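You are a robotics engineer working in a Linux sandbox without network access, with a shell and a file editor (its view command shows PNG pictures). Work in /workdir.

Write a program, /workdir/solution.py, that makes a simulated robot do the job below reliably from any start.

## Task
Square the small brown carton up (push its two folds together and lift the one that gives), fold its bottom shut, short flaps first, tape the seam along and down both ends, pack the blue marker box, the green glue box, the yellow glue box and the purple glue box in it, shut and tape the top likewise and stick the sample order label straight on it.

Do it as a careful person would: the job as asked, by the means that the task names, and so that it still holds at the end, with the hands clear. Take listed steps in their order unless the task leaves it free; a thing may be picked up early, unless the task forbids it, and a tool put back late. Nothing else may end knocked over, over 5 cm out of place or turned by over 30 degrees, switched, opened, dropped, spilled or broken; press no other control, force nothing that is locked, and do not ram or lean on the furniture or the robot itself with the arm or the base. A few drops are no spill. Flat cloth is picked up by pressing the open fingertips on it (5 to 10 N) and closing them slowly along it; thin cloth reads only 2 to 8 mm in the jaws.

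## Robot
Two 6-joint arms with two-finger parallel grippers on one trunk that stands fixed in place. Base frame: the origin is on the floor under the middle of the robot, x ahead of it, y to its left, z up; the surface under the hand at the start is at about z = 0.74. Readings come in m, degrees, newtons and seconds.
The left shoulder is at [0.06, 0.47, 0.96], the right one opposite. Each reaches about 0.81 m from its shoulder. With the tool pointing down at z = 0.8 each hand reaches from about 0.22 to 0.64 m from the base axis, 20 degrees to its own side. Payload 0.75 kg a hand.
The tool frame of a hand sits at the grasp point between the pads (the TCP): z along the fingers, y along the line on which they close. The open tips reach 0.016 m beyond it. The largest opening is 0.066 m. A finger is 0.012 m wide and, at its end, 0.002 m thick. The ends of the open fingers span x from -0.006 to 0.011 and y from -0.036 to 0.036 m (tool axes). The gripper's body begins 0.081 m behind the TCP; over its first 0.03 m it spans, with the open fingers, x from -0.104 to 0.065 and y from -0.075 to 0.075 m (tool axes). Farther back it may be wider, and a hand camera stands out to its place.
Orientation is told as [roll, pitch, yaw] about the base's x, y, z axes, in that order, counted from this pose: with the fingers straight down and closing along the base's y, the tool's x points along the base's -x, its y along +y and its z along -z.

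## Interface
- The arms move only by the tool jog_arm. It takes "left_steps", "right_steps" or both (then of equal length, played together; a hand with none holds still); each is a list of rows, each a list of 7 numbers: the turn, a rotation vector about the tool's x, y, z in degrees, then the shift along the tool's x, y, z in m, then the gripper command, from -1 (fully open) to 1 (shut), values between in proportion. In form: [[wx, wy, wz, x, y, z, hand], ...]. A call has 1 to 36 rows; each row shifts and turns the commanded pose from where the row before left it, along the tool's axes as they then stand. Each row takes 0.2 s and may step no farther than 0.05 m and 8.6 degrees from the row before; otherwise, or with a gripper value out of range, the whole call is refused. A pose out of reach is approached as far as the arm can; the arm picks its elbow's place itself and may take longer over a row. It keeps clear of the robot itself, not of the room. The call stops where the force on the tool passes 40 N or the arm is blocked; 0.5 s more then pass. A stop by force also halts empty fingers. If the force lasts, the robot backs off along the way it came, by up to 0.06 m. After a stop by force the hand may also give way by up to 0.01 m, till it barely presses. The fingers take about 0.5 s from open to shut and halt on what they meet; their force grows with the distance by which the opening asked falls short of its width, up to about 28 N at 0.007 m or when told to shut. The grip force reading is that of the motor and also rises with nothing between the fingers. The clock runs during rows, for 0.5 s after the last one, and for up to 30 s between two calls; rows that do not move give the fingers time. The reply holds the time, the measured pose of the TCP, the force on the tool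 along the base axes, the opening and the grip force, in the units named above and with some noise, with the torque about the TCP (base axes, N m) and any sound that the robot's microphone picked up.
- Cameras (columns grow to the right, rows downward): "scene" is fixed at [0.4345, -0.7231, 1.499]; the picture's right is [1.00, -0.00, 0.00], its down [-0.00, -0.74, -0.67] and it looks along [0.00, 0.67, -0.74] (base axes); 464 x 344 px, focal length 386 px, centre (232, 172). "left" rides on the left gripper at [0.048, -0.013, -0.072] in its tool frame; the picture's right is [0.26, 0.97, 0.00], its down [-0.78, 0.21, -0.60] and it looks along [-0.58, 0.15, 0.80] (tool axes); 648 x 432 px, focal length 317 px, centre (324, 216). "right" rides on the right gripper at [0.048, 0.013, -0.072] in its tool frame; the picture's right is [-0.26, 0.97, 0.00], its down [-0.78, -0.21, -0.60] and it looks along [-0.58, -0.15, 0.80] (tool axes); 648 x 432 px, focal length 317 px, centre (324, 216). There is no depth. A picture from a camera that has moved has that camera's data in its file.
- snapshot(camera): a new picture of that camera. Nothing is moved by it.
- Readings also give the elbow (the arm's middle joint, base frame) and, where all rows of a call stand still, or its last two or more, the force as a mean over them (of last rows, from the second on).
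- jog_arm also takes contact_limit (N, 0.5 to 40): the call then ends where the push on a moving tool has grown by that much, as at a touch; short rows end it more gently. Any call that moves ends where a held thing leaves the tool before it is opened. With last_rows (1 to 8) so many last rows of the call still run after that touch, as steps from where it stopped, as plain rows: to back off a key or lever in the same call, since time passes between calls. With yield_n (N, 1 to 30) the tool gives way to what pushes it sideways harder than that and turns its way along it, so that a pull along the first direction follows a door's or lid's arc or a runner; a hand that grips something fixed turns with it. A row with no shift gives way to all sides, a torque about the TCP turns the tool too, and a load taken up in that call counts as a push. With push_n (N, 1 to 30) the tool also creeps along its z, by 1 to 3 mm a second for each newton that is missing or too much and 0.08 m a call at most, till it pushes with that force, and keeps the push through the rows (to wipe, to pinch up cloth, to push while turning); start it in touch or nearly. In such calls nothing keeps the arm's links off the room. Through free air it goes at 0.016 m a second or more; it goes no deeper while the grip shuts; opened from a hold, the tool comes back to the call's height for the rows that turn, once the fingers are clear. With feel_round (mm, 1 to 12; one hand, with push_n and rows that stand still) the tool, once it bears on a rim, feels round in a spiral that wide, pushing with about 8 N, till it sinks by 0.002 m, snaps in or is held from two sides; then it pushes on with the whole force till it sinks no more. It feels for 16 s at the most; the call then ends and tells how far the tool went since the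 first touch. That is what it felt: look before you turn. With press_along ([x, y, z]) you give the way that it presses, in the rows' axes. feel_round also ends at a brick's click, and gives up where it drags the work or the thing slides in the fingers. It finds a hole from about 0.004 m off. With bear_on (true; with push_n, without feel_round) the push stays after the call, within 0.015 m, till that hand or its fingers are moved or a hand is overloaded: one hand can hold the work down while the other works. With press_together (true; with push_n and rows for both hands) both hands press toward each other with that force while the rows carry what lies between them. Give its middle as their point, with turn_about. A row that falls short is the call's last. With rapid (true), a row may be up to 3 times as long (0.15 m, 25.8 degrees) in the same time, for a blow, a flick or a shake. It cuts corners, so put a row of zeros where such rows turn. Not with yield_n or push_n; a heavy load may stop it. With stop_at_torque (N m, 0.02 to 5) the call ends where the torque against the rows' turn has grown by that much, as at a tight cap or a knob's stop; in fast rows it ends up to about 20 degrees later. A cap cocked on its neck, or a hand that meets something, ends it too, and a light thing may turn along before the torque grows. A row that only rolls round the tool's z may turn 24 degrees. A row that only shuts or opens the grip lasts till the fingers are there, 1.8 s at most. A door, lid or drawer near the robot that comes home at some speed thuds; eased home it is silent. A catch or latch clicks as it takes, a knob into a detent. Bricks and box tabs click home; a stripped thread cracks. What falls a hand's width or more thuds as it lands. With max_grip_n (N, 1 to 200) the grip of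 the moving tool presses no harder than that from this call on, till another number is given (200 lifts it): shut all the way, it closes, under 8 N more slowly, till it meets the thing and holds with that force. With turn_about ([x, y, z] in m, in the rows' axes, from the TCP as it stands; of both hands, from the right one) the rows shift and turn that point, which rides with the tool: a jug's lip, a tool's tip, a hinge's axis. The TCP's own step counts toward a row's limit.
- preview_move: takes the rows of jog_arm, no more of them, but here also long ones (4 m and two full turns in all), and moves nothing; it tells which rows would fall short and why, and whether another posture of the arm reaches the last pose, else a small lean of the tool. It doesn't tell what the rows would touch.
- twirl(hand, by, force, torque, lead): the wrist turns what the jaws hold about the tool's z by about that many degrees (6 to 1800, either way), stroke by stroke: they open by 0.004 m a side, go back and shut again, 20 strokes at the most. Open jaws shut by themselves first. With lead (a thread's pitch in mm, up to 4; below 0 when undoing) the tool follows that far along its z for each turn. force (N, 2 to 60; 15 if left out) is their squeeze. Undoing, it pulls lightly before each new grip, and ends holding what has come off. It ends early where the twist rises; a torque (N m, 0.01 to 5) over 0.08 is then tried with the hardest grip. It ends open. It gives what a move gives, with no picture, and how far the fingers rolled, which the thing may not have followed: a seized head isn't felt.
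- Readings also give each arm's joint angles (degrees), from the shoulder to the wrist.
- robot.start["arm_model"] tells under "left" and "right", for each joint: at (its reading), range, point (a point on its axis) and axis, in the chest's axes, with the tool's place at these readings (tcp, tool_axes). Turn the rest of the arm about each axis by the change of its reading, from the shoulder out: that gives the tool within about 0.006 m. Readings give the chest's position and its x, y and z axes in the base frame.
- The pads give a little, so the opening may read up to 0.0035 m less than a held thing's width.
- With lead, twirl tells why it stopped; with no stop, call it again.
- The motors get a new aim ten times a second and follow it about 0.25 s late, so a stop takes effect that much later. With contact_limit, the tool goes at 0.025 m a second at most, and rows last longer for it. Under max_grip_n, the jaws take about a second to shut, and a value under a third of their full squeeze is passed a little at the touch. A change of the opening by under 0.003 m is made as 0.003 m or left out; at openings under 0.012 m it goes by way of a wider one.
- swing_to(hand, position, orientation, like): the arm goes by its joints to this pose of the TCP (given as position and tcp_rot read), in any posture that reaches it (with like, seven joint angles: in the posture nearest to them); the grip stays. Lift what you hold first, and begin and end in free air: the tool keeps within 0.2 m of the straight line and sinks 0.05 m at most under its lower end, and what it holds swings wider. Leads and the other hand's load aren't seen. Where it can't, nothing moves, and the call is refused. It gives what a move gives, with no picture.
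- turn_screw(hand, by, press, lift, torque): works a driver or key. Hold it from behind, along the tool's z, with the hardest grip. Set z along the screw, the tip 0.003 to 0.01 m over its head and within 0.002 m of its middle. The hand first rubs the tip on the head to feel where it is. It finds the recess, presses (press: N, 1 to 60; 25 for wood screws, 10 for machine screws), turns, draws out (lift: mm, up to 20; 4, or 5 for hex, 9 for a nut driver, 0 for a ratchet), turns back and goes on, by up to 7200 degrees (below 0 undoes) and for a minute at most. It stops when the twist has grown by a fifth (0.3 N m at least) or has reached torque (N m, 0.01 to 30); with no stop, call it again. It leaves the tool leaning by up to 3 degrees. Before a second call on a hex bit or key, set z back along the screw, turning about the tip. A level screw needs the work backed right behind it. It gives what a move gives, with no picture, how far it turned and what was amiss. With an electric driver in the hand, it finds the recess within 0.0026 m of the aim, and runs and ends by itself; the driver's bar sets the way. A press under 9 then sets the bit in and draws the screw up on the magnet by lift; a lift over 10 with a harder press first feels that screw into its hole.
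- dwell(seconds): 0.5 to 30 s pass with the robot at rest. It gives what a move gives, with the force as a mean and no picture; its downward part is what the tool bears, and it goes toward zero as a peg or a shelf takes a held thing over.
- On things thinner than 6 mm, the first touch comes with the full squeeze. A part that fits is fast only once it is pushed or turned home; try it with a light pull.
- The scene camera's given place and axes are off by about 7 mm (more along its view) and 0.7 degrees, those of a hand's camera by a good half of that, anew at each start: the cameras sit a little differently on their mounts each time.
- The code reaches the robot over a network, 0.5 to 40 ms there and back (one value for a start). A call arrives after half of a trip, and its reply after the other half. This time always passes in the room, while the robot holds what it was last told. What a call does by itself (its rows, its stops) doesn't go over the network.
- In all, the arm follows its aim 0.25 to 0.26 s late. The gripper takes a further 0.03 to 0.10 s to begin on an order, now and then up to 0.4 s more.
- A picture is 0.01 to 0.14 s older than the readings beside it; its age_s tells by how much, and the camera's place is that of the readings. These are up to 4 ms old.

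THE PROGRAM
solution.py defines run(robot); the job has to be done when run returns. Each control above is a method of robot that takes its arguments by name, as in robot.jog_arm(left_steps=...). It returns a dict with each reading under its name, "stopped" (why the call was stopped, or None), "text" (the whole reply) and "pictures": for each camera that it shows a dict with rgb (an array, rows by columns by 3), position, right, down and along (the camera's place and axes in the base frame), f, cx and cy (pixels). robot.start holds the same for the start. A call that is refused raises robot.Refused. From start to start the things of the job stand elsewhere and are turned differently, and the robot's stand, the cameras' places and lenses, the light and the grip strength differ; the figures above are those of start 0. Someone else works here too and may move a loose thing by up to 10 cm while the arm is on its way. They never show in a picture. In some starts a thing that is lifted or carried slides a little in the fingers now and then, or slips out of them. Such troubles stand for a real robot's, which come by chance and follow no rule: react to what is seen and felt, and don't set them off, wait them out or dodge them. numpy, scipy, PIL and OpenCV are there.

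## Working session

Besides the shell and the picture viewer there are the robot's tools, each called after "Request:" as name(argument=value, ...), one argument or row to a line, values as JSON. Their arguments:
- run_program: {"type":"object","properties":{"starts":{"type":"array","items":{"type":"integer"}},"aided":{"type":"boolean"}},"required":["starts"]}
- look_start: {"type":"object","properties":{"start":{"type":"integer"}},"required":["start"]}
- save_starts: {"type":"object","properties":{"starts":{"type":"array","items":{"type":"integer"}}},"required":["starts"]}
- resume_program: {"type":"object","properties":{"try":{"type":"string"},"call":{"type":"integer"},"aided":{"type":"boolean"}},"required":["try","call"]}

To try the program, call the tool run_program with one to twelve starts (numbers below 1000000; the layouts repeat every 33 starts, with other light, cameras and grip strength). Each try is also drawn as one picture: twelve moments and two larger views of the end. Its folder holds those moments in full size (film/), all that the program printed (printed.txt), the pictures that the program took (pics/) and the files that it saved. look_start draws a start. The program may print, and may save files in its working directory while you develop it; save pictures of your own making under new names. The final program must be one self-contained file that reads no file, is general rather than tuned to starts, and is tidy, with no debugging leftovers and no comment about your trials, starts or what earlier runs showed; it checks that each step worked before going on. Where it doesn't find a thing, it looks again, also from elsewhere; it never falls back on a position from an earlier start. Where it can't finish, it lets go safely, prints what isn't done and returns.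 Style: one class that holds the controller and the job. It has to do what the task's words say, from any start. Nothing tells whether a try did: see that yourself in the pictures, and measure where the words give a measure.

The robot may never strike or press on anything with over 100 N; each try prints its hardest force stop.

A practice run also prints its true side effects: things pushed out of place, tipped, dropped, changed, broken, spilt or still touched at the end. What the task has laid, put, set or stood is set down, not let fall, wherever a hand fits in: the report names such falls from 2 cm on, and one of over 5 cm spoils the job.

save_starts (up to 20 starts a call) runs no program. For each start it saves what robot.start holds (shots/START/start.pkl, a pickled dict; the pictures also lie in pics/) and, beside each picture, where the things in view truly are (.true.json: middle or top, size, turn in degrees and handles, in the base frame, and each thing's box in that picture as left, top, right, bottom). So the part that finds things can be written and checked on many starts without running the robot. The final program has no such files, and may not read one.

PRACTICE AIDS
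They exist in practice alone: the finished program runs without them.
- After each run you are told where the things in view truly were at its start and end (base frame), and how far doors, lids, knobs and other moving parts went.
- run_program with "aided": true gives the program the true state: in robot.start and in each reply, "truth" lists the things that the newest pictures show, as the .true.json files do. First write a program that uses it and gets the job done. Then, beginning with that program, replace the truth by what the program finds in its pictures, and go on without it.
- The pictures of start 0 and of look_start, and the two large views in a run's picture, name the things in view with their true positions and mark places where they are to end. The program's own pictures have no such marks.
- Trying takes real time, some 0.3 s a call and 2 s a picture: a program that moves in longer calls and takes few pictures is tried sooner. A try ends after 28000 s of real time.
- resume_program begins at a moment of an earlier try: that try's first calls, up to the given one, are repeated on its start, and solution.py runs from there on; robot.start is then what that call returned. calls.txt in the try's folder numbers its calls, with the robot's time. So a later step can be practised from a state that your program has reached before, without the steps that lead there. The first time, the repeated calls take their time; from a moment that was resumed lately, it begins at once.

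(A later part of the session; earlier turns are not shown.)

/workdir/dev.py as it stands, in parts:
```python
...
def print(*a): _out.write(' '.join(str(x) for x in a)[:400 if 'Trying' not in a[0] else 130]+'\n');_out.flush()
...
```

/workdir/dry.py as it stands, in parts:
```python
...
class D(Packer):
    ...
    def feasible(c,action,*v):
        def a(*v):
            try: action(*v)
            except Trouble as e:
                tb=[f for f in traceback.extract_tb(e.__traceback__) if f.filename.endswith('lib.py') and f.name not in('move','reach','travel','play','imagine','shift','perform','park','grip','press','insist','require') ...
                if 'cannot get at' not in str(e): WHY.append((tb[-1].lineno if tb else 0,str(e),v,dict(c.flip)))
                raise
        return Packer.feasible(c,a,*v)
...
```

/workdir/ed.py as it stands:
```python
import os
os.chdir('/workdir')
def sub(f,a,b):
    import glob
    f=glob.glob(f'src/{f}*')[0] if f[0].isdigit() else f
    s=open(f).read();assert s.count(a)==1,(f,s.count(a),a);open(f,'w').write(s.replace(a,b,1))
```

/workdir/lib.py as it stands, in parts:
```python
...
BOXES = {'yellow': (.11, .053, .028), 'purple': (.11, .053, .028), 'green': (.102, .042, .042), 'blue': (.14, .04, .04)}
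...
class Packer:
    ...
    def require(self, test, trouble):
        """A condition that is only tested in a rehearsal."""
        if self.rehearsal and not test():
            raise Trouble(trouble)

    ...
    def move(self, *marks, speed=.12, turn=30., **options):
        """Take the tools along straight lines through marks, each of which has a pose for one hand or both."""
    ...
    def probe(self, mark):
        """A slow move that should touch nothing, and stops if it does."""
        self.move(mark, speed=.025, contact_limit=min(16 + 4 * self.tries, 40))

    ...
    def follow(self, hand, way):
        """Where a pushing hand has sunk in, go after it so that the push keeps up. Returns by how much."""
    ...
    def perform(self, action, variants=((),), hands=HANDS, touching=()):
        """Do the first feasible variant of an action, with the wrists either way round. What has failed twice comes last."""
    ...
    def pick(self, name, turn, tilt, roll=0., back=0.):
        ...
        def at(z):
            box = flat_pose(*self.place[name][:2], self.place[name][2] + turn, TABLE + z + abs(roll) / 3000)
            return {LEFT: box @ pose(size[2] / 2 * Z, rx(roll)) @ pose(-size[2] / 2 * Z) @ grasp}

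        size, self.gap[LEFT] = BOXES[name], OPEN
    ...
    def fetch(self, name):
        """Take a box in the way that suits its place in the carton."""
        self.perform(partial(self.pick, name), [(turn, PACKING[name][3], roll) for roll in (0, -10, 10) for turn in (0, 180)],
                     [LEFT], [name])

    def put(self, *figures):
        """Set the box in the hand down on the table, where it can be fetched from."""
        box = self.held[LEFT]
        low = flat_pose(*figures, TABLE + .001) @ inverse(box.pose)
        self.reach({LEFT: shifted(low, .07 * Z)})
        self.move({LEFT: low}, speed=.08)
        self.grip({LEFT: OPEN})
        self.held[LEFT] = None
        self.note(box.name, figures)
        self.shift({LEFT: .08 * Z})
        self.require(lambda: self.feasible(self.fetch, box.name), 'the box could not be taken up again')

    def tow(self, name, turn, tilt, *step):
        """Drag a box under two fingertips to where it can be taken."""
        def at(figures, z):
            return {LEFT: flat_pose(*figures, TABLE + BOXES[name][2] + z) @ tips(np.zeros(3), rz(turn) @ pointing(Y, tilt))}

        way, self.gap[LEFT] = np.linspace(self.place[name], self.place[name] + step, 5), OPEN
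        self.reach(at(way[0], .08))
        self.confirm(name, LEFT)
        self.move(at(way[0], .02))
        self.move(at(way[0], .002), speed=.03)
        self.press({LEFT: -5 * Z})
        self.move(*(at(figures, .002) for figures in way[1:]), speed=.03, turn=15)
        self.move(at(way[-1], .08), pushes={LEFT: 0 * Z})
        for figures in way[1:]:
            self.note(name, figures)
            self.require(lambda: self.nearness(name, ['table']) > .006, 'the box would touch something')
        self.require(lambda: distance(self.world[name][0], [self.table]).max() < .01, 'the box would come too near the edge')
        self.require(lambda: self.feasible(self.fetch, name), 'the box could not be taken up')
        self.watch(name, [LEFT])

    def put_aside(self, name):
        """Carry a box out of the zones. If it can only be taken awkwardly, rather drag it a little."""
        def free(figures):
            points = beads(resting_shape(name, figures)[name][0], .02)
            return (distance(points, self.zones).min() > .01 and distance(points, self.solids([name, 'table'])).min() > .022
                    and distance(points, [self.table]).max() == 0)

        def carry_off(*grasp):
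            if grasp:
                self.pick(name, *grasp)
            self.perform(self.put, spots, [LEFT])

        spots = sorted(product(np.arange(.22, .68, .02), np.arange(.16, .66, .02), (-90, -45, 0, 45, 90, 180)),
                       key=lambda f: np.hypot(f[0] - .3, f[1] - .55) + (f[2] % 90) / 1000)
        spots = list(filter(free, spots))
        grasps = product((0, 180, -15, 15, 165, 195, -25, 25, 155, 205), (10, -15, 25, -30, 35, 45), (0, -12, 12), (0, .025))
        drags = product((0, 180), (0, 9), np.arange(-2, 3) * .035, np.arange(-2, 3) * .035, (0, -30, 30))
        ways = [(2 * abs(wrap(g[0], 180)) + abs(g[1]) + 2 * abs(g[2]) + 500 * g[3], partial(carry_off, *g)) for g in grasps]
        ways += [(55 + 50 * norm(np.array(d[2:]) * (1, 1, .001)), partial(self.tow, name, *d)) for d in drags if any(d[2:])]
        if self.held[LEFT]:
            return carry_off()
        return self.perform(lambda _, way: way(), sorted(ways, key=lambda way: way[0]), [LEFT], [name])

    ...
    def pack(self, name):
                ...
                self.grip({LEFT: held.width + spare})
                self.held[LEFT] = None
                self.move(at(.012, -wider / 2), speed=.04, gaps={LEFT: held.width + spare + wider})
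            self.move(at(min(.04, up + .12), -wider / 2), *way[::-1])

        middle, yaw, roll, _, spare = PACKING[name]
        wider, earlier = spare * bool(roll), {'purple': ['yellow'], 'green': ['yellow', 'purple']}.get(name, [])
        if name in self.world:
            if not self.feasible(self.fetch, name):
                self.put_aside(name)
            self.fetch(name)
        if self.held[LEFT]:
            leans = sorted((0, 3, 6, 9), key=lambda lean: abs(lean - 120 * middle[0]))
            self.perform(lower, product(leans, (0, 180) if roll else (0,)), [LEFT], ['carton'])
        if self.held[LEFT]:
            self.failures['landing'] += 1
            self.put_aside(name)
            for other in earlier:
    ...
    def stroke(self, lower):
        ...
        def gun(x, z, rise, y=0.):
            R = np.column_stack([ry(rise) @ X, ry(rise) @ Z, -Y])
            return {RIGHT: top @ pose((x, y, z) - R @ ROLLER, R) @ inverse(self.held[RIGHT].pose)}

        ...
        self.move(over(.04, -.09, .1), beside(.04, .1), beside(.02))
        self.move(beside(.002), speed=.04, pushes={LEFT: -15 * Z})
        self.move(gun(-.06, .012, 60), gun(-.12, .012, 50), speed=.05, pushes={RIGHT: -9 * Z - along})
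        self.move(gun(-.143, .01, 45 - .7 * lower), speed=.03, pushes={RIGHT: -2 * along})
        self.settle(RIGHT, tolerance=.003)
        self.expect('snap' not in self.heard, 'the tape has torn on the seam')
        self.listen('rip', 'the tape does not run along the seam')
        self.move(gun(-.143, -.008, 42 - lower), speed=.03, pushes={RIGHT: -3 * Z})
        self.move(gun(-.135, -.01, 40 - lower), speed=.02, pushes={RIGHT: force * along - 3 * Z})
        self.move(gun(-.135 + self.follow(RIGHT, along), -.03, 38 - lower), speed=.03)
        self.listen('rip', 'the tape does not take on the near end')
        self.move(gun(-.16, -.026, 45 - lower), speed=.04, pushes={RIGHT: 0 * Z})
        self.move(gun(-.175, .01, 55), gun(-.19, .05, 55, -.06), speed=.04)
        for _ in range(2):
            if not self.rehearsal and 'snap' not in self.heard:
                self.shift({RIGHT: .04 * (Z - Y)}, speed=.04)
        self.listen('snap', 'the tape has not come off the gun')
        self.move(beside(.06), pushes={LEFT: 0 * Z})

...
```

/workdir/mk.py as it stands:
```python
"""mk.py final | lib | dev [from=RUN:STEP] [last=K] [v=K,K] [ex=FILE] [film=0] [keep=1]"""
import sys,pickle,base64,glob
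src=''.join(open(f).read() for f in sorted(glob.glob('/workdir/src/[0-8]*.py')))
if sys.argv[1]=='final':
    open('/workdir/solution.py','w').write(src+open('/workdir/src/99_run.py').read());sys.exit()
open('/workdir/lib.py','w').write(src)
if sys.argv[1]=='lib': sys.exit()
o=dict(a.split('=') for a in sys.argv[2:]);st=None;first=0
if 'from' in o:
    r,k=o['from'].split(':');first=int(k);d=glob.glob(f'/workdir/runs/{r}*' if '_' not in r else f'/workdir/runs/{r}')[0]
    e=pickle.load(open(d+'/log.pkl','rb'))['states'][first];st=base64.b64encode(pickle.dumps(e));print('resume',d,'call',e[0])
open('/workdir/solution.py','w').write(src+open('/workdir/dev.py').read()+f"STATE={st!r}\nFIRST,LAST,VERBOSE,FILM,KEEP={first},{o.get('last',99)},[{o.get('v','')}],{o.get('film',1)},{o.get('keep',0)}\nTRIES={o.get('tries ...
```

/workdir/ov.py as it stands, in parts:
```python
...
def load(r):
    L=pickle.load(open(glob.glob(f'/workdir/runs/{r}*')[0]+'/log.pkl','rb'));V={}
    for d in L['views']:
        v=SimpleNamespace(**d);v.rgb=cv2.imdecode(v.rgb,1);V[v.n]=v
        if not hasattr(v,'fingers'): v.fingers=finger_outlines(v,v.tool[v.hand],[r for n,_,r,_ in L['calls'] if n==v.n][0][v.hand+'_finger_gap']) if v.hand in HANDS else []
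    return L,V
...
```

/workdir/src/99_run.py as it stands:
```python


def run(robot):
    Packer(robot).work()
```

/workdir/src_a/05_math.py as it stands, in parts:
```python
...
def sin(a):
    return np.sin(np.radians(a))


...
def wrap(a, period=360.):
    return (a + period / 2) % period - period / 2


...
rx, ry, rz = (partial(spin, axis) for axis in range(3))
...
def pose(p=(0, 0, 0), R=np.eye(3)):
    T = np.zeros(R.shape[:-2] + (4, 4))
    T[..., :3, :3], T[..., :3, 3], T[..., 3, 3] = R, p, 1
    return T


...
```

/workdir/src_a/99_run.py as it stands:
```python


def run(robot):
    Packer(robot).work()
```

View /workdir/v/a.png

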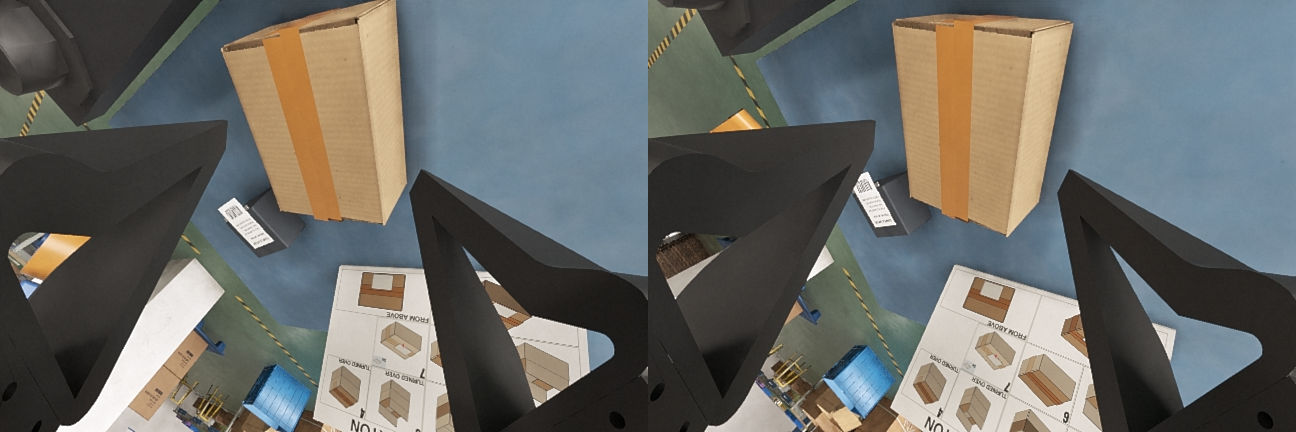

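```bash
cd /workdir && python3 - <<'E'
from ed import *
sub('60',"""        self.move(gun(-.135, -.01, 40 - lower), speed=.02, pushes={RIGHT: force * along - 3 * Z})
        self.move(gun(-.135 + self.follow(RIGHT, along), -.03, 38 - lower), speed=.03)
""","""        for more in 0, 3:
            if 'rip' not in self.heard:
                self.move(gun(-.135, -.01, 40 - lower), speed=.02, pushes={RIGHT: (force + more) * along - 3 * Z})
                self.move(gun(-.135 + self.follow(RIGHT, along), -.03, 38 - lower), speed=.03)
""".replace("""        for more in 0, 3:
            if 'rip' not in self.heard:
""","""        for more in 0, 3:
            if not (more and 'rip' in self.heard):
"""))
sub('40',"""            return {LEFT: box @ pose(size[2] / 2 * Z, rx(roll)) @ pose(-size[2] / 2 * Z) @ grasp}
""","""            return {LEFT: box @ pose((0, back * sin(wrap(turn, 180)), size[2] / 2), rx(roll)) @ pose(-size[2] / 2 * Z) @ grasp}
""")
sub('40','''    def put(self, *figures):
        """Set the box in the hand down on the table, where it can be fetched from."""
''','''    def put(self, figures, others, wary):
        """Set the box in the hand down on the table, so that it and these others can be fetched."""
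''')
sub('40',"""        self.require(lambda: self.feasible(self.fetch, box.name), 'the box could not be taken up again')
""","""        self.require(lambda: self.fetchable(box.name, *others, wary=wary), 'a box could not be taken up again')
""")
sub('40',"""        self.require(lambda: self.feasible(self.fetch, name), 'the box could not be taken up')
""","""        self.require(lambda: self.fetchable(name), 'the box could not be taken up')
""")
sub('40',"""            if not self.feasible(self.fetch, name):
""","""            if not self.fetchable(name):
""")
sub('40','''    def put(self, figures''','''    def fetchable(self, *names, wary=0):
        def trial(name):
            self.wary = wary
            self.fetch(name)

        return all(self.feasible(trial, name) for name in names)

    def put(self, figures''')
sub('40',"""            self.perform(self.put, spots, [LEFT])
""","""            self.perform(self.put, [(spot, handy, 1) for spot in spots] + [(spot, [], 0) for spot in spots], [LEFT])
""")
sub('40',"""        spots = list(filter(free, spots))
""","""        spots = list(filter(free, spots))
        handy = [other for other in BOXES if other != name and other in self.world and self.fetchable(other, wary=1)]
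""")
sub('10',"min(16 + 4 * self.tries, 40)","min(16 + 4 * self.tries, 28)")
E
grep -n "def wrap" -A4 src/05_math.py; python3 mk.py lib; time OMP_NUM_THREADS=1 python3 dry.py
```

```text
21:def wrap(a, period=360.):
22-    return (a + period / 2) % period - period / 2
23-
24-
25-def norm(v):
 3 0.41,-0.05,-100 0.37,-0.05,-20 0.39,-0.06,-20 g(-25,45,-12,0.025) b y g Ttape the topr5 ok 17s
 5 0.47,0.05,-72 0.37,-0.05,-20 0.39,-0.06,-20 g(180,-30,0,0) y g ok 49s
 9 0.39,0.01,-100 0.37,-0.05,-20 0.39,-0.06,-20 TOWy[0.   0.   0.04 0.   0.  ] p g y b y ok 26s
10 0.41,-0.03,-100 0.37,-0.05,-20 0.39,-0.06,-20 b(0,10,12,0) g b y p ok 21s
15 0.43,-0.05,-90 0.37,-0.05,-20 0.39,-0.06,-20 b(180,-30,0,0) y b ok 15s
17 0.43,-0.05,-90 0.37,-0.05,-20 0.39,-0.06,-20 b(0,45,0,0) p g b ok 10s
20 0.41,0.15,-80 0.37,-0.05,-20 0.39,-0.06,-20 g p b slideturn the [  0.38   0.06 -25.  ] Ttape the topr8 ok 61s
24 0.43,-0.01,-100 0.37,-0.05,-20 0.39,-0.06,-20 g(180,-15,0,0) p(0,10,0,0.025) p y g Ttape the topr8 ok 14s
26 0.49,-0.01,-90 0.38,-0.05,-20 0.39,-0.06,-20 g(180,-30,12,0) b(0,35,0,0) p b y g ok 62s
28 0.41,0.03,-72 0.37,-0.05,-20 0.39,-0.06,-20 b(0,10,0,0.025) y b ok 32s
ok  0/11s  1/13s  2/45s  4/24s  6/31s  7/42s  8/18s 11/15s 12/7s 13/14s 14/13s 16/20s 18/9s 19/67s 21/13s 22/39s 23/15s 25/9s 27/19s 29/24s 30/12s 31/22s 32/13s
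real	6m42.739s
user	13m10.897s
sys	0m3.238s
```

```bash
cd /workdir && python3 mk.py dev tries=8 && cat > tr.sh <<'E'
#!/bin/bash
for d in runs/$1_*; do echo "--- $d $(tail -2 $d/out.txt | tr '\n' ' ' | cut -c1-100)"; grep -E "Trying|SHORT|Not done|Error|tight|thud" $d/out.txt | cut -c1-130; done
E
chmod +x tr.sh
```

```text
(no output)
```

Request:
run_program(
  starts=[327,328,329,330,331,332,355,350],
  aided=true,
)

```text
start 327: the program ran to its end; ended at 1013 s after 549 calls; force stops 0; side effects: none; picture: runs/132_start327/film.png
truly, at the start (base frame, m): small brown carton middle [0.43, 0.025, 0.742], turned -90.0 degrees; blue marker box middle [0.511, 0.429, 0.76], turned -160.0 degrees; small brown carton inside top [0.385, 0.025, 0.828], turned -90.0 degrees; yellow glue box middle [0.438, 0.219, 0.754], turned 126.0 degrees; purple glue box middle [0.323, 0.394, 0.754], turned -31.0 degrees; sample order label middle [0.525, -0.36, 0.815], turned -90.0 degrees; small brown carton front bottom flap middle [0.336, 0.025, 0.742], turned to 0.0 degrees (shut 90.0, open 0.0); small brown carton left bottom flap middle [0.34, 0.06, 0.749], turned to 0.0 degrees (shut 90.0, open 0.0); small brown carton back bottom flap middle [0.336, -0.145, 0.752], turned to 0.0 degrees (shut 90.0, open 0.0); small brown carton left wall middle [0.43, 0.06, 0.749], turned to 2.0 degrees (shut 90.0, open 0.0); small brown carton back wall middle [0.43, -0.145, 0.752], turned to 178.0 degrees (shut 90.0, open 0.0); small brown carton left top flap middle [0.52, 0.06, 0.749], turned to 0.0 degrees (shut 90.0, open 0.0); small brown carton front top flap middle [0.524, 0.025, 0.742], turned to 0.0 degrees (shut 90.0, open 0.0); small brown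 carton back top flap middle [0.524, -0.145, 0.752], turned to 0.0 degrees (shut 90.0, open 0.0)
truly, at the end (base frame, m): small brown carton middle [0.352, -0.133, 0.792], turned 158.0 degrees; sample order label middle [0.365, -0.091, 0.845], turned -111.0 degrees; blue tape gun middle [0.445, -0.495, 0.769], turned 10.0 degrees; label feeder middle [0.551, -0.36, 0.777], turned -90.0 degrees; small brown carton front top flap middle [0.368, -0.093, 0.843], turned to 90.6 degrees (shut 90.0, open 0.0)
truly, parts that move: small brown carton front bottom flap turns from 90 (shut) to 0 (open) degrees: 0 at the start, -0.5 to 90.6 on the way, 90.2 at the end; small brown carton left bottom flap turns from 90 (shut) to 0 (open) degrees: 0 at the start, 0 to 172 on the way, 89.9 at the end; small brown carton back bottom flap turns from 90 (shut) to 0 (open) degrees: 0 at the start, 0 to 90.6 on the way, 90.2 at the end; small brown carton left wall turns from 90 (shut) to 0 (open) degrees: 2 at the start, 2 to 133.5 on the way, 87.8 at the end; small brown carton back wall turns from 90 (shut) to 0 (open) degrees: 178 at the start, 46.5 to 178 on the way, 92.2 at the end; small brown carton left top flap turns from 90 (shut) to 0 (open) degrees: 0 at the start, -39.9 to 172 on the way, 103.7 at the end; small brown carton front top flap turns from 90 (shut) to 0 (open) degrees: 0 at the start, -38 to 90.6 on the way, 90.6 at the end; small brown carton back top flap turns from 90 (shut) to 0 (open) degrees: 0 at the start, -42.6 to 90.6 on the way, 90.5 at the end

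start 328: the program ran to its end; ended at 1050 s after 557 calls; force stops 0; side effects: none; picture: runs/132_start328/film.png
truly, at the start (base frame, m): small brown carton middle [0.38, 0.025, 0.742], turned -90.0 degrees; blue marker box middle [0.546, 0.2, 0.76], turned -178.0 degrees; small brown carton inside top [0.335, 0.025, 0.828], turned -90.0 degrees; green glue box middle [0.537, 0.28, 0.761], turned 7.0 degrees; yellow glue box middle [0.31, 0.23, 0.754], turned 0.0 degrees; purple glue box middle [0.418, 0.348, 0.754], turned -109.0 degrees; sample order label middle [0.475, -0.36, 0.815], turned -90.0 degrees; small brown carton back wall middle [0.38, -0.145, 0.752], turned to 178.0 degrees (shut 90.0, open 0.0); small brown carton left wall middle [0.38, 0.06, 0.749], turned to 2.0 degrees (shut 90.0, open 0.0); small brown carton front bottom flap middle [0.286, 0.025, 0.742], turned to 0.0 degrees (shut 90.0, open 0.0); small brown carton left bottom flap middle [0.29, 0.06, 0.749], turned to 0.0 degrees (shut 90.0, open 0.0); small brown carton back bottom flap middle [0.286, -0.145, 0.752], turned to 0.0 degrees (shut 90.0, open 0.0); small brown carton front top flap middle [0.474, 0.025, 0.742], turned to 0.0 degrees (shut 90.0, open 0.0); small brown carton left top flap middle [0.47, 0.06, 0.749], turned to 0.0 degrees (shut 90.0, open 0.0); small brown carton back top flap middle [0.474, -0.145, 0.752], turned to 0.0 degrees (shut 90.0, open 0.0); label feeder middle [0.501, -0.36, 0.777], turned -90.0 degrees
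truly, at the end (base frame, m): small brown carton middle [0.361, -0.135, 0.792], turned 159.0 degrees; sample order label middle [0.374, -0.093, 0.845], turned -109.0 degrees; label feeder middle [0.501, -0.359, 0.777], turned -91.0 degrees; blue tape gun middle [0.394, -0.497, 0.769], turned 11.0 degrees; small brown carton front top flap middle [0.376, -0.094, 0.843], turned to 90.6 degrees (shut 90.0, open 0.0)
truly, parts that move: small brown carton back wall turns from 90 (shut) to 0 (open) degrees: 178 at the start, 48.1 to 178 on the way, 92.1 at the end; small brown carton left wall turns from 90 (shut) to 0 (open) degrees: 2 at the start, 2 to 131.9 on the way, 87.9 at the end; small brown carton front bottom flap turns from 90 (shut) to 0 (open) degrees: 0 at the start, -0.8 to 90.6 on the way, 90.2 at the end; small brown carton left bottom flap turns from 90 (shut) to 0 (open) degrees: 0 at the start, -0.1 to 172 on the way, 89.9 at the end; small brown carton back bottom flap turns from 90 (shut) to 0 (open) degrees: 0 at the start, 0 to 90.6 on the way, 90.2 at the end; small brown carton front top flap turns from 90 (shut) to 0 (open) degrees: 0 at the start, -39.3 to 90.6 on the way, 90.6 at the end; small brown carton left top flap turns from 90 (shut) to 0 (open) degrees: 0 at the start, -40.4 to 172 on the way, 103.9 at the end; small brown carton back top flap turns from 90 (shut) to 0 (open) degrees: 0 at the start, -43.1 to 90.6 on the way, 90.5 at the end

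start 329: the program ran to its end; ended at 1097 s after 588 calls; force stops 0; side effects: none; picture: runs/132_start329/film.png
truly, at the start (base frame, m): small brown carton middle [0.465, 0.05, 0.742], turned -123.0 degrees; blue marker box middle [0.56, 0.259, 0.76], turned 176.0 degrees; small brown carton inside top [0.427, 0.074, 0.828], turned -123.0 degrees; green glue box middle [0.536, 0.349, 0.761], turned 33.0 degrees; yellow glue box middle [0.324, 0.27, 0.754], turned -43.0 degrees; purple glue box middle [0.405, 0.47, 0.754], turned 44.0 degrees; sample order label middle [0.561, -0.294, 0.815], turned -91.0 degrees; small brown carton back bottom flap middle [0.294, -0.042, 0.752], turned to 0.0 degrees (shut 90.0, open 0.0); small brown carton back wall middle [0.373, -0.093, 0.752], turned to 178.0 degrees (shut 90.0, open 0.0); small brown carton front bottom flap middle [0.386, 0.1, 0.742], turned to 0.0 degrees (shut 90.0, open 0.0); small brown carton left bottom flap middle [0.408, 0.128, 0.749], turned to 0.0 degrees (shut 90.0, open 0.0); small brown carton back top flap middle [0.451, -0.144, 0.752], turned to 0.0 degrees (shut 90.0, open 0.0); small brown carton left wall middle [0.484, 0.079, 0.749], turned to 2.0 degrees (shut 90.0, open 0.0); small brown carton front top flap middle [0.543, -0.001, 0.742], turned to 0.0 degrees (shut 90.0, open 0.0); small brown carton left top flap middle [0.559, 0.03, 0.749], turned to 0.0 degrees (shut 90.0, open 0.0); label feeder middle [0.587, -0.295, 0.777], turned -91.0 degrees
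truly, at the end (base frame, m): small brown carton middle [0.372, -0.079, 0.792], turned 158.0 degrees; blue marker box middle [0.378, 0.006, 0.805], turned -113.0 degrees; yellow glue box middle [0.403, 0.065, 0.76], turned 158.0 degrees; purple glue box middle [0.424, -0.035, 0.761], turned -110.0 degrees; sample order label middle [0.561, -0.294, 0.815], turned -91.0 degrees; small brown carton back top flap middle [0.436, 0.098, 0.884], turned to -19.2 degrees (shut 90.0, open 0.0); small brown carton front top flap middle [0.367, -0.092, 0.884], turned to -19.6 degrees (shut 90.0, open 0.0); blue tape gun middle [0.482, -0.49, 0.769], turned 17.0 degrees; label feeder middle [0.587, -0.295, 0.777], turned -91.0 degrees
truly, parts that move: small brown carton back bottom flap turns from 90 (shut) to 0 (open) degrees: 0 at the start, -0.4 to 90.6 on the way, 90.2 at the end; small brown carton back wall turns from 90 (shut) to 0 (open) degrees: 178 at the start, 46.8 to 178 on the way, 92.3 at the end; small brown carton front bottom flap turns from 90 (shut) to 0 (open) degrees: 0 at the start, -1.3 to 90.6 on the way, 90.2 at the end; small brown carton left bottom flap turns from 90 (shut) to 0 (open) degrees: 0 at the start, 0 to 172 on the way, 89.7 at the end; small brown carton back top flap turns from 90 (shut) to 0 (open) degrees: 0 at the start, -39.7 to 2.2 on the way, -19.2 at the end; small brown carton left wall turns from 90 (shut) to 0 (open) degrees: 2 at the start, 2 to 133.2 on the way, 87.7 at the end; small brown carton front top flap turns from 90 (shut) to 0 (open) degrees: 0 at the start, -40.3 to 2.9 on the way, -19.6 at the end; small brown carton left top flap turns from 90 (shut) to 0 (open) degrees: 0 at the start, -40.4 to 172 on the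 way, 105.5 at the end

start 330: the program ran to its end; ended at 1037 s after 568 calls; force stops 0; side effects: none; picture: runs/132_start330/film.png
truly, at the start (base frame, m): small brown carton middle [0.323, -0.036, 0.742], turned -93.0 degrees; blue marker box middle [0.556, 0.23, 0.76], turned 36.0 degrees; small brown carton inside top [0.278, -0.034, 0.828], turned -93.0 degrees; green glue box middle [0.3, 0.333, 0.761], turned 77.0 degrees; yellow glue box middle [0.402, 0.186, 0.754], turned -17.0 degrees; purple glue box middle [0.444, 0.334, 0.754], turned -5.0 degrees; sample order label middle [0.513, -0.393, 0.815], turned -82.0 degrees; small brown carton back wall middle [0.314, -0.206, 0.752], turned to 178.0 degrees (shut 90.0, open 0.0); small brown carton left wall middle [0.324, -0.001, 0.749], turned to 2.0 degrees (shut 90.0, open 0.0); small brown carton back top flap middle [0.408, -0.211, 0.752], turned to 0.0 degrees (shut 90.0, open 0.0); small brown carton front top flap middle [0.416, -0.041, 0.742], turned to 0.0 degrees (shut 90.0, open 0.0); small brown carton left top flap middle [0.414, -0.006, 0.749], turned to 0.0 degrees (shut 90.0, open 0.0); small brown carton back bottom flap middle [0.221, -0.201, 0.752], turned to 0.0 degrees (shut 90.0, open 0.0); small brown carton front bottom flap middle [0.229, -0.032, 0.742], turned to 0.0 degrees (shut 90.0, open 0.0); small brown carton left bottom flap middle [0.235, 0.003, 0.749], turned to 0.0 degrees (shut 90.0, open 0.0); label feeder middle [0.539, -0.389, 0.777], turned -82.0 degrees
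truly, at the end (base frame, m): small brown carton middle [0.358, -0.136, 0.792], turned 159.0 degrees; sample order label middle [0.373, -0.095, 0.844], turned -111.0 degrees; label feeder middle [0.539, -0.389, 0.777], turned -82.0 degrees; blue tape gun middle [0.42, -0.566, 0.769], turned 2.0 degrees; small brown carton front top flap middle [0.373, -0.096, 0.842], turned to 90.8 degrees (shut 90.0, open 0.0)
truly, parts that move: small brown carton back wall turns from 90 (shut) to 0 (open) degrees: 178 at the start, 46.9 to 178 on the way, 91.3 at the end; small brown carton left wall turns from 90 (shut) to 0 (open) degrees: 2 at the start, 2 to 133.1 on the way, 88.7 at the end; small brown carton back top flap turns from 90 (shut) to 0 (open) degrees: 0 at the start, -41.5 to 90.8 on the way, 90.7 at the end; small brown carton front top flap turns from 90 (shut) to 0 (open) degrees: 0 at the start, -40.6 to 90.8 on the way, 90.8 at the end; small brown carton left top flap turns from 90 (shut) to 0 (open) degrees: 0 at the start, -40.1 to 172 on the way, 103.7 at the end; small brown carton back bottom flap turns from 90 (shut) to 0 (open) degrees: 0 at the start, 0 to 90.8 on the way, 90.2 at the end; small brown carton front bottom flap turns from 90 (shut) to 0 (open) degrees: 0 at the start, 0 to 90.8 on the way, 90.2 at the end; small brown carton left bottom flap turns from 90 (shut) to 0 (open) degrees: 0 at the start, -0.1 to 172 on the way, 89.9 at the end

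start 331: the program ran to its end; ended at 1067 s after 593 calls; force stops 0; side effects: none; picture: runs/132_start331/film.png
truly, at the start (base frame, m): small brown carton middle [0.384, -0.063, 0.742], turned -62.0 degrees; blue marker box middle [0.484, 0.225, 0.76], turned -179.0 degrees; small brown carton inside top [0.344, -0.084, 0.828], turned -62.0 degrees; green glue box middle [0.527, 0.126, 0.761], turned -4.0 degrees; yellow glue box middle [0.318, 0.142, 0.754], turned -146.0 degrees; purple glue box middle [0.272, 0.326, 0.754], turned 145.0 degrees; sample order label middle [0.52, -0.431, 0.815], turned -94.0 degrees; small brown carton front bottom flap middle [0.301, -0.107, 0.742], turned to 0.0 degrees (shut 90.0, open 0.0); small brown carton left bottom flap middle [0.288, -0.074, 0.749], turned to 0.0 degrees (shut 90.0, open 0.0); small brown carton left wall middle [0.367, -0.032, 0.749], turned to 2.0 degrees (shut 90.0, open 0.0); small brown carton back bottom flap middle [0.379, -0.257, 0.752], turned to 0.0 degrees (shut 90.0, open 0.0); small brown carton back wall middle [0.463, -0.214, 0.752], turned to 178.0 degrees (shut 90.0, open 0.0); small brown carton left top flap middle [0.447, 0.01, 0.749], turned to 0.0 degrees (shut 90.0, open 0.0); small brown carton front top flap middle [0.467, -0.019, 0.742], turned to 0.0 degrees (shut 90.0, open 0.0); small brown carton back top flap middle [0.546, -0.17, 0.752], turned to 0.0 degrees (shut 90.0, open 0.0); label feeder middle [0.546, -0.433, 0.777], turned -94.0 degrees
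truly, at the end (base frame, m): small brown carton middle [0.353, -0.137, 0.792], turned 158.0 degrees; sample order label middle [0.366, -0.094, 0.845], turned -112.0 degrees; label feeder middle [0.546, -0.433, 0.777], turned -94.0 degrees; small brown carton front top flap middle [0.369, -0.097, 0.843], turned to 90.6 degrees (shut 90.0, open 0.0); blue tape gun middle [0.459, -0.596, 0.769], turned -7.0 degrees
truly, parts that move: small brown carton front bottom flap turns from 90 (shut) to 0 (open) degrees: 0 at the start, -0.4 to 90.7 on the way, 90.2 at the end; small brown carton left bottom flap turns from 90 (shut) to 0 (open) degrees: 0 at the start, -0.6 to 172 on the way, 89.9 at the end; small brown carton left wall turns from 90 (shut) to 0 (open) degrees: 2 at the start, 2 to 134.2 on the way, 87.8 at the end; small brown carton back bottom flap turns from 90 (shut) to 0 (open) degrees: 0 at the start, 0 to 90.6 on the way, 90.2 at the end; small brown carton back wall turns from 90 (shut) to 0 (open) degrees: 178 at the start, 45.8 to 178 on the way, 92.2 at the end; small brown carton left top flap turns from 90 (shut) to 0 (open) degrees: 0 at the start, -40.3 to 172 on the way, 103.6 at the end; small brown carton front top flap turns from 90 (shut) to 0 (open) degrees: 0 at the start, -39.5 to 90.6 on the way, 90.6 at the end; small brown carton back top flap turns from 90 (shut) to 0 (open) degrees: 0 at the start, -43.4 to 90.6 on the way, 90.5 at the end

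start 332: the program ran to its end; ended at 993 s after 539 calls; force stops 0; side effects: none; picture: runs/132_start332/film.png
truly, at the start (base frame, m): small brown carton middle [0.332, 0.065, 0.742], turned -77.0 degrees; blue marker box middle [0.548, 0.364, 0.76], turned -89.0 degrees; small brown carton inside top [0.289, 0.055, 0.828], turned -77.0 degrees; green glue box middle [0.429, 0.447, 0.761], turned 91.0 degrees; yellow glue box middle [0.38, 0.304, 0.754], turned -9.0 degrees; purple glue box middle [0.313, 0.493, 0.754], turned 174.0 degrees; sample order label middle [0.379, -0.294, 0.815], turned -98.0 degrees; small brown carton left wall middle [0.324, 0.099, 0.749], turned to 2.0 degrees (shut 90.0, open 0.0); small brown carton back wall middle [0.371, -0.1, 0.752], turned to 178.0 degrees (shut 90.0, open 0.0); small brown carton front top flap middle [0.423, 0.087, 0.742], turned to 0.0 degrees (shut 90.0, open 0.0); small brown carton left top flap middle [0.411, 0.12, 0.749], turned to 0.0 degrees (shut 90.0, open 0.0); small brown carton back top flap middle [0.462, -0.079, 0.752], turned to 0.0 degrees (shut 90.0, open 0.0); small brown carton front bottom flap middle [0.241, 0.043, 0.742], turned to 0.0 degrees (shut 90.0, open 0.0); small brown carton left bottom flap middle [0.236, 0.078, 0.749], turned to 0.0 degrees (shut 90.0, open 0.0); small brown carton back bottom flap middle [0.28, -0.122, 0.752], turned to 0.0 degrees (shut 90.0, open 0.0); label feeder middle [0.405, -0.297, 0.777], turned -98.0 degrees
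truly, at the end (base frame, m): small brown carton middle [0.361, -0.136, 0.792], turned 160.0 degrees; sample order label middle [0.373, -0.092, 0.845], turned -109.0 degrees; label feeder middle [0.405, -0.297, 0.777], turned -98.0 degrees; blue tape gun middle [0.44, -0.465, 0.769], turned -9.0 degrees; small brown carton front top flap middle [0.375, -0.095, 0.843], turned to 90.6 degrees (shut 90.0, open 0.0)
truly, parts that move: small brown carton left wall turns from 90 (shut) to 0 (open) degrees: 2 at the start, 2 to 132.8 on the way, 87.9 at the end; small brown carton back wall turns from 90 (shut) to 0 (open) degrees: 178 at the start, 47.2 to 178 on the way, 92.1 at the end; small brown carton front top flap turns from 90 (shut) to 0 (open) degrees: 0 at the start, -40.8 to 90.6 on the way, 90.6 at the end; small brown carton left top flap turns from 90 (shut) to 0 (open) degrees: 0 at the start, -39.7 to 172 on the way, 103.4 at the end; small brown carton back top flap turns from 90 (shut) to 0 (open) degrees: 0 at the start, -42.3 to 90.6 on the way, 90.5 at the end; small brown carton front bottom flap turns from 90 (shut) to 0 (open) degrees: 0 at the start, -0.2 to 90.6 on the way, 90.2 at the end; small brown carton left bottom flap turns from 90 (shut) to 0 (open) degrees: 0 at the start, -0.6 to 172 on the way, 89.9 at the end; small brown carton back bottom flap turns from 90 (shut) to 0 (open) degrees: 0 at the start, 0 to 90.6 on the way, 90.2 at the end

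start 355: the program ran to its end; ended at 1016 s after 550 calls; force stops 0; side effects: none; picture: runs/132_start355/film.png
truly, at the start (base frame, m): blue marker box middle [0.556, 0.132, 0.76], turned -2.0 degrees; small brown carton inside top [0.282, -0.024, 0.828], turned -84.0 degrees; green glue box middle [0.567, 0.332, 0.761], turned -139.0 degrees; yellow glue box middle [0.416, 0.232, 0.754], turned -90.0 degrees; purple glue box middle [0.374, 0.362, 0.754], turned -50.0 degrees; sample order label middle [0.542, -0.381, 0.815], turned -114.0 degrees; small brown carton front bottom flap middle [0.233, -0.029, 0.742], turned to 0.0 degrees (shut 90.0, open 0.0); small brown carton back bottom flap middle [0.251, -0.198, 0.752], turned to 0.0 degrees (shut 90.0, open 0.0); small brown carton left bottom flap middle [0.233, 0.006, 0.749], turned to 0.0 degrees (shut 90.0, open 0.0); small brown carton back wall middle [0.344, -0.188, 0.752], turned to 178.0 degrees (shut 90.0, open 0.0); small brown carton left wall middle [0.323, 0.016, 0.749], turned to 2.0 degrees (shut 90.0, open 0.0); small brown carton right bottom flap middle [0.259, -0.233, 0.745], turned to -0.0 degrees (shut 90.0, open 0.0); small brown carton right wall middle [0.348, -0.223, 0.745], turned to 2.0 degrees (shut 90.0, open 0.0); small brown carton front top flap middle [0.42, -0.009, 0.742], turned to 0.0 degrees (shut 90.0, open 0.0); small brown carton left top flap middle [0.412, 0.025, 0.749], turned to 0.0 degrees (shut 90.0, open 0.0); small brown carton back top flap middle [0.438, -0.178, 0.752], turned to 0.0 degrees (shut 90.0, open 0.0)
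truly, at the end (base frame, m): small brown carton middle [0.348, -0.14, 0.792], turned 159.0 degrees; sample order label middle [0.364, -0.094, 0.844], turned -110.0 degrees; label feeder middle [0.566, -0.391, 0.777], turned -114.0 degrees; small brown carton front top flap middle [0.364, -0.099, 0.843], turned to 90.7 degrees (shut 90.0, open 0.0); blue tape gun middle [0.46, -0.573, 0.769], turned 7.0 degrees; small brown carton left top flap middle [0.452, -0.087, 0.829], turned to 103.9 degrees (shut 90.0, open 0.0)
truly, parts that move: small brown carton front bottom flap turns from 90 (shut) to 0 (open) degrees: 0 at the start, -0.2 to 90.9 on the way, 90.2 at the end; small brown carton back bottom flap turns from 90 (shut) to 0 (open) degrees: 0 at the start, 0 to 90.8 on the way, 90.2 at the end; small brown carton left bottom flap turns from 90 (shut) to 0 (open) degrees: 0 at the start, 0 to 172 on the way, 89.9 at the end; small brown carton back wall turns from 90 (shut) to 0 (open) degrees: 178 at the start, 45 to 178 on the way, 91.5 at the end; small brown carton left wall turns from 90 (shut) to 0 (open) degrees: 2 at the start, 2 to 135 on the way, 88.5 at the end; small brown carton right bottom flap turns from 90 (shut) to 0 (open) degrees: -0 at the start, -1.2 to 172 on the way, 89.8 at the end; small brown carton right wall turns from 90 (shut) to 0 (open) degrees: 2 at the start, 2 to 135 on the way, 88.5 at the end; small brown carton front top flap turns from 90 (shut) to 0 (open) degrees: 0 at the start, -38.9 to 90.7 on the way, 90.7 at the end

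start 350: the program ran to its end; ended at 1148 s after 611 calls; force stops 0; side effects: none; picture: runs/132_start350/film.png
truly, at the start (base frame, m): small brown carton middle [0.376, 0.113, 0.742], turned -89.0 degrees; blue marker box middle [0.53, 0.312, 0.76], turned -22.0 degrees; small brown carton inside top [0.331, 0.112, 0.828], turned -89.0 degrees; green glue box middle [0.513, 0.431, 0.761], turned -23.0 degrees; yellow glue box middle [0.481, 0.542, 0.754], turned -37.0 degrees; purple glue box middle [0.292, 0.341, 0.754], turned 33.0 degrees; sample order label middle [0.365, -0.249, 0.815], turned -93.0 degrees; small brown carton back wall middle [0.379, -0.057, 0.752], turned to 178.0 degrees (shut 90.0, open 0.0); small brown carton back bottom flap middle [0.285, -0.059, 0.752], turned to 0.0 degrees (shut 90.0, open 0.0); small brown carton back top flap middle [0.473, -0.055, 0.752], turned to 0.0 degrees (shut 90.0, open 0.0); small brown carton front bottom flap middle [0.282, 0.111, 0.742], turned to 0.0 degrees (shut 90.0, open 0.0); small brown carton left wall middle [0.375, 0.148, 0.749], turned to 2.0 degrees (shut 90.0, open 0.0); small brown carton left bottom flap middle [0.285, 0.146, 0.749], turned to 0.0 degrees (shut 90.0, open 0.0); small brown carton front top flap middle [0.47, 0.115, 0.742], turned to 0.0 degrees (shut 90.0, open 0.0); small brown carton left top flap middle [0.465, 0.15, 0.749], turned to 0.0 degrees (shut 90.0, open 0.0); label feeder middle [0.391, -0.251, 0.777], turned -93.0 degrees
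truly, at the end (base frame, m): small brown carton middle [0.352, -0.13, 0.792], turned 159.0 degrees; sample order label middle [0.366, -0.088, 0.845], turned -111.0 degrees; blue tape gun middle [0.425, -0.4, 0.769], turned -5.0 degrees; label feeder middle [0.391, -0.251, 0.777], turned -93.0 degrees; small brown carton front top flap middle [0.368, -0.09, 0.843], turned to 90.6 degrees (shut 90.0, open 0.0)
truly, parts that move: small brown carton back wall turns from 90 (shut) to 0 (open) degrees: 178 at the start, 47.7 to 178 on the way, 92.2 at the end; small brown carton back bottom flap turns from 90 (shut) to 0 (open) degrees: 0 at the start, 0 to 90.6 on the way, 90.3 at the end; small brown carton back top flap turns from 90 (shut) to 0 (open) degrees: 0 at the start, -42.4 to 90.6 on the way, 90.5 at the end; small brown carton front bottom flap turns from 90 (shut) to 0 (open) degrees: 0 at the start, -0.8 to 90.6 on the way, 90 at the end; small brown carton left wall turns from 90 (shut) to 0 (open) degrees: 2 at the start, 2 to 132.3 on the way, 87.8 at the end; small brown carton left bottom flap turns from 90 (shut) to 0 (open) degrees: 0 at the start, -0.4 to 172 on the way, 89.9 at the end; small brown carton front top flap turns from 90 (shut) to 0 (open) degrees: 0 at the start, -41.4 to 90.6 on the way, 90.6 at the end; small brown carton left top flap turns from 90 (shut) to 0 (open) degrees: 0 at the start, -39.4 to 172 on the way, 103.5 at the end
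```

```bash
cd /workdir; ./tr.sh 132
```

```text
--- runs/132_start327 The carton is packed, taped and labelled. time 1013.3 calls 549 
SHORT 245 ["right hand out of reach, approached as far as the arm can: row 8 (row 8: the arm can't take that pose from this postur
  tight left 2
--- runs/132_start328 The carton is packed, taped and labelled. time 1050.3 calls 557 
--- runs/132_start329 Not done: fold the short top flaps; fold the long top flaps; tape the top; put the gun back; stick t
Trying to make room: stopped in row 4 (left hand): the held thing left the tool; the commanded pose is now the measured one
Trying to make room: the green is not where it was
Trying to fold the short top flaps: a short flap is not folded in
Trying to fold the short top flaps: something is in the way of a short flap
Trying to fold the short top flaps: something is in the way of a short flap
Trying to fold the short top flaps: something is in the way of a short flap
Trying to fold the short top flaps: a short flap is not folded in
Trying to fold the short top flaps: a short flap is not folded in
Trying to fold the short top flaps: a short flap is not folded in
Trying to fold the short top flaps: a short flap is not folded in
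Not done: fold the short top flaps; fold the long top flaps; tape the top; put the gun back; stick the label on; rub the label dow
--- runs/132_start330 The carton is packed, taped and labelled. time 1036.8 calls 568 
Trying to pack the yellow box: the yellow is not where it was
  tight right 11
--- runs/132_start331 The carton is packed, taped and labelled. time 1066.5 calls 593 
Trying to square the carton up: the carton does not open
Trying to pack the purple box: the left arm cannot follow its way
--- runs/132_start332 The carton is packed, taped and labelled. time 993.1 calls 539 
--- runs/132_start350 The carton is packed, taped and labelled. time 1148.4 calls 611 
Trying to make room: the purple is not where it was
  tight right 6
--- runs/132_start355 The carton is packed, taped and labelled. time 1016.3 calls 550 
```

```bash
cd /workdir && awk '/== 10/,/== 15/' runs/132_start329/out.txt | cut -c1-170 | head -75; python3 - <<'E'
from ov import *
L,V=load('132_start329');print([(n,V[n].hand[0],V[n].step) for n in V if V[n].step in(13,14)][:24])
E
```

```text
== 10 pack the yellow box n311 t582
  do pick [0, 0, -10] [0]
  conf 314 yellow (-3,-2,0) 97 0
  conf 318 yellow (-1,0,0) 128 1
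  inspect 322 (-2,0,4,0,-1,0) 0.89 108 
  do lower [0, 0] [0]
  inspect 325 (-1,0,1,0,0,0) 0.93 77 
  conf 326 carton (2,0,-1) 60 12
  inside y=6,14 y(1,43,28,1,3)
  do shove [3, 0] [0]
  inside y=8,32 y(2,59,27,0,3)
[344] end B(346,-53,792) y156 t90 BB90 BT-20 FT-20 LT-20 LW88 RB95 RT-21 
== 11 pack the purple box n344 t638
  do pick [0, 22, 0] [0]
  conf 346 purple (0,-1,0) 70 0
  conf 349 purple (-1,-1,0) 108 0
  inspect 353 (-6,0,3,0,-1,0) 0.99 94 
  do lower [6, 0] [0]
  inspect 356 (-1,0,0,0,0,0) 0.99 87 
  conf 357 carton (1,1,-2) 59 11
  inside p=46,-84 y(2,59,25,0,4) p(44,-28,22,-89,0)
[368] end B(346,-54,792) y156 t90 BB90 BT-20 FT-20 LT-20 LW88 RB95 RT-21 
== 12 pack the green box n368 t680
  do pick [0, 22, 0] [0]
  conf 370 green (-1,-1,0) 63 0
  conf 372 green (-1,0,0) 101 0
  inspect 376 (-4,0,2,0,-2,0) 0.69 74 
  do lower [0, 0] [0]
  inspect 379 (-1,0,0,0,0,0) 0.99 82 
  conf 380 carton (2,0,-1) 61 9
  inside p=46,-84 y(2,59,24,0,2) p(46,-28,22,-89,0) g(-12,-29,25,-89,0)
  do nudge [20, 180] [0]
  inside p=38,-84 y(3,58,23,0,2) p(34,-28,21,-88,0) g(-13,-29,25,-88,0)
  inside g=-12,-74 y(3,58,23,0,2) p(34,-28,21,-88,0) g(-13,-29,25,-88,0)
[399] end B(342,-52,792) y155 t90 BB90 BT-20 FT-20 LT-20 LW88 RB92 RT-21 
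== 13 pack the blue box n399 t746
  do pick [0, 22, 0] [0]
  conf 401 blue (-2,-2,0) 71 0
  conf 404 blue (0,0,0) 74 10
  inspect 408 (0,1,1,0,0,0) 0.86 67 
  do lower [0, 0] [0]
  inspect 412 (-1,0,1,0,0,0) 0.99 99 
  conf 413 carton (0,1,-1) 67 11
  inside b=-14,-74 y(3,58,23,0,1) p(34,-28,21,-88,0) g(-13,-29,25,-88,0) b(-15,-9,66,-90,0)
[424] end B(342,-52,792) y155 t90 BB90 BT-20 FT-20 LT-20 LW88 RB91 RT-21 
== 14 fold the short top flaps n424 t791
  do action [0, 18] [0, 0]
  conf 427 carton (1,1,-1) 64 6
Trying to fold the short top flaps: a short flap is not folded in
  see 440 carton  (380,28,-24,92,-16,-24,-15,-16) moved(2,-1,0) err(4,0,0) 0.78 258 0.78 249 upright 11
  do action [0, 18] [0, 0]
  conf 444 carton (-2,2,0) 48 27
Trying to fold the short top flaps: something is in the way of a short flap
  see 461 carton  (399,11,-23,91,-20,100,-20,100) moved(19,-17,1) err(5,0,0) 0.98 359
  do action [0, 22] [0, 0]
  conf 465 carton (-1,0,0) 68 9
Trying to fold the short top flaps: something is in the way of a short flap
  see 482 carton  (435,-5,-24,91,-19,100,-19,100) moved(36,-16,0) err(5,0,0) 0.94 341
  do action [78, 68] [0, 0]
  conf 488 carton (0,0,0) 114 7
  see 500 carton  (383,21,-24,91,-19,99,-19,100) moved(3,-4,1) err(4,0,0) 0.96 300
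  do action [0, 22] [0, 0]
  conf 504 carton (0,0,0) 69 9
Trying to fold the short top flaps: something is in the way of a short flap
  see 521 carton  (407,3,-22,91,-19,100,-19,100) moved(24,-18,2) err(5,0,0) 0.97 361
  do action [10, 18] [0, 0]
  conf 525 carton (0,0,0) 74 9
Trying to fold the short top flaps: a short flap is not folded in
  see 538 carton  (406,4,-22,92,-19,99,-19,100) moved(-1,0,0) err(5,1,0) 0.98 353
  do action [10, 18] [0, 0]
  conf 542 carton (1,0,0) 77 9
Trying to fold the short top flaps: a short flap is not folded in
  see 555 carton  (406,3,-22,92,-19,99,-19,100) moved(0,0,0) err(4,0,0) 0.98 365
  do action [10, 22] [0, 0]
  conf 559 carton (1,0,0) 69 9
[(401, 'l', 13), (404, 'l', 13), (408, 'l', 13), (412, 'l', 13), (413, 's', 13), (423, 'l', 13), (427, 's', 14), (439, 'l', 14), (440, 'r', 14), (441, 's', 14), (444, 's', 14), (460, 'l', 14), (461, 'r', 14), (462, 's', 14), (465, 's', 14), (481, 'l', 14), (482, 'r', 14), (483, 's', 14), (488, 's', 14), (499, 'l', 14), (500, 'r', 14), (501, 's', 14), (504, 's', 14), (520, 'l', 14)]
```

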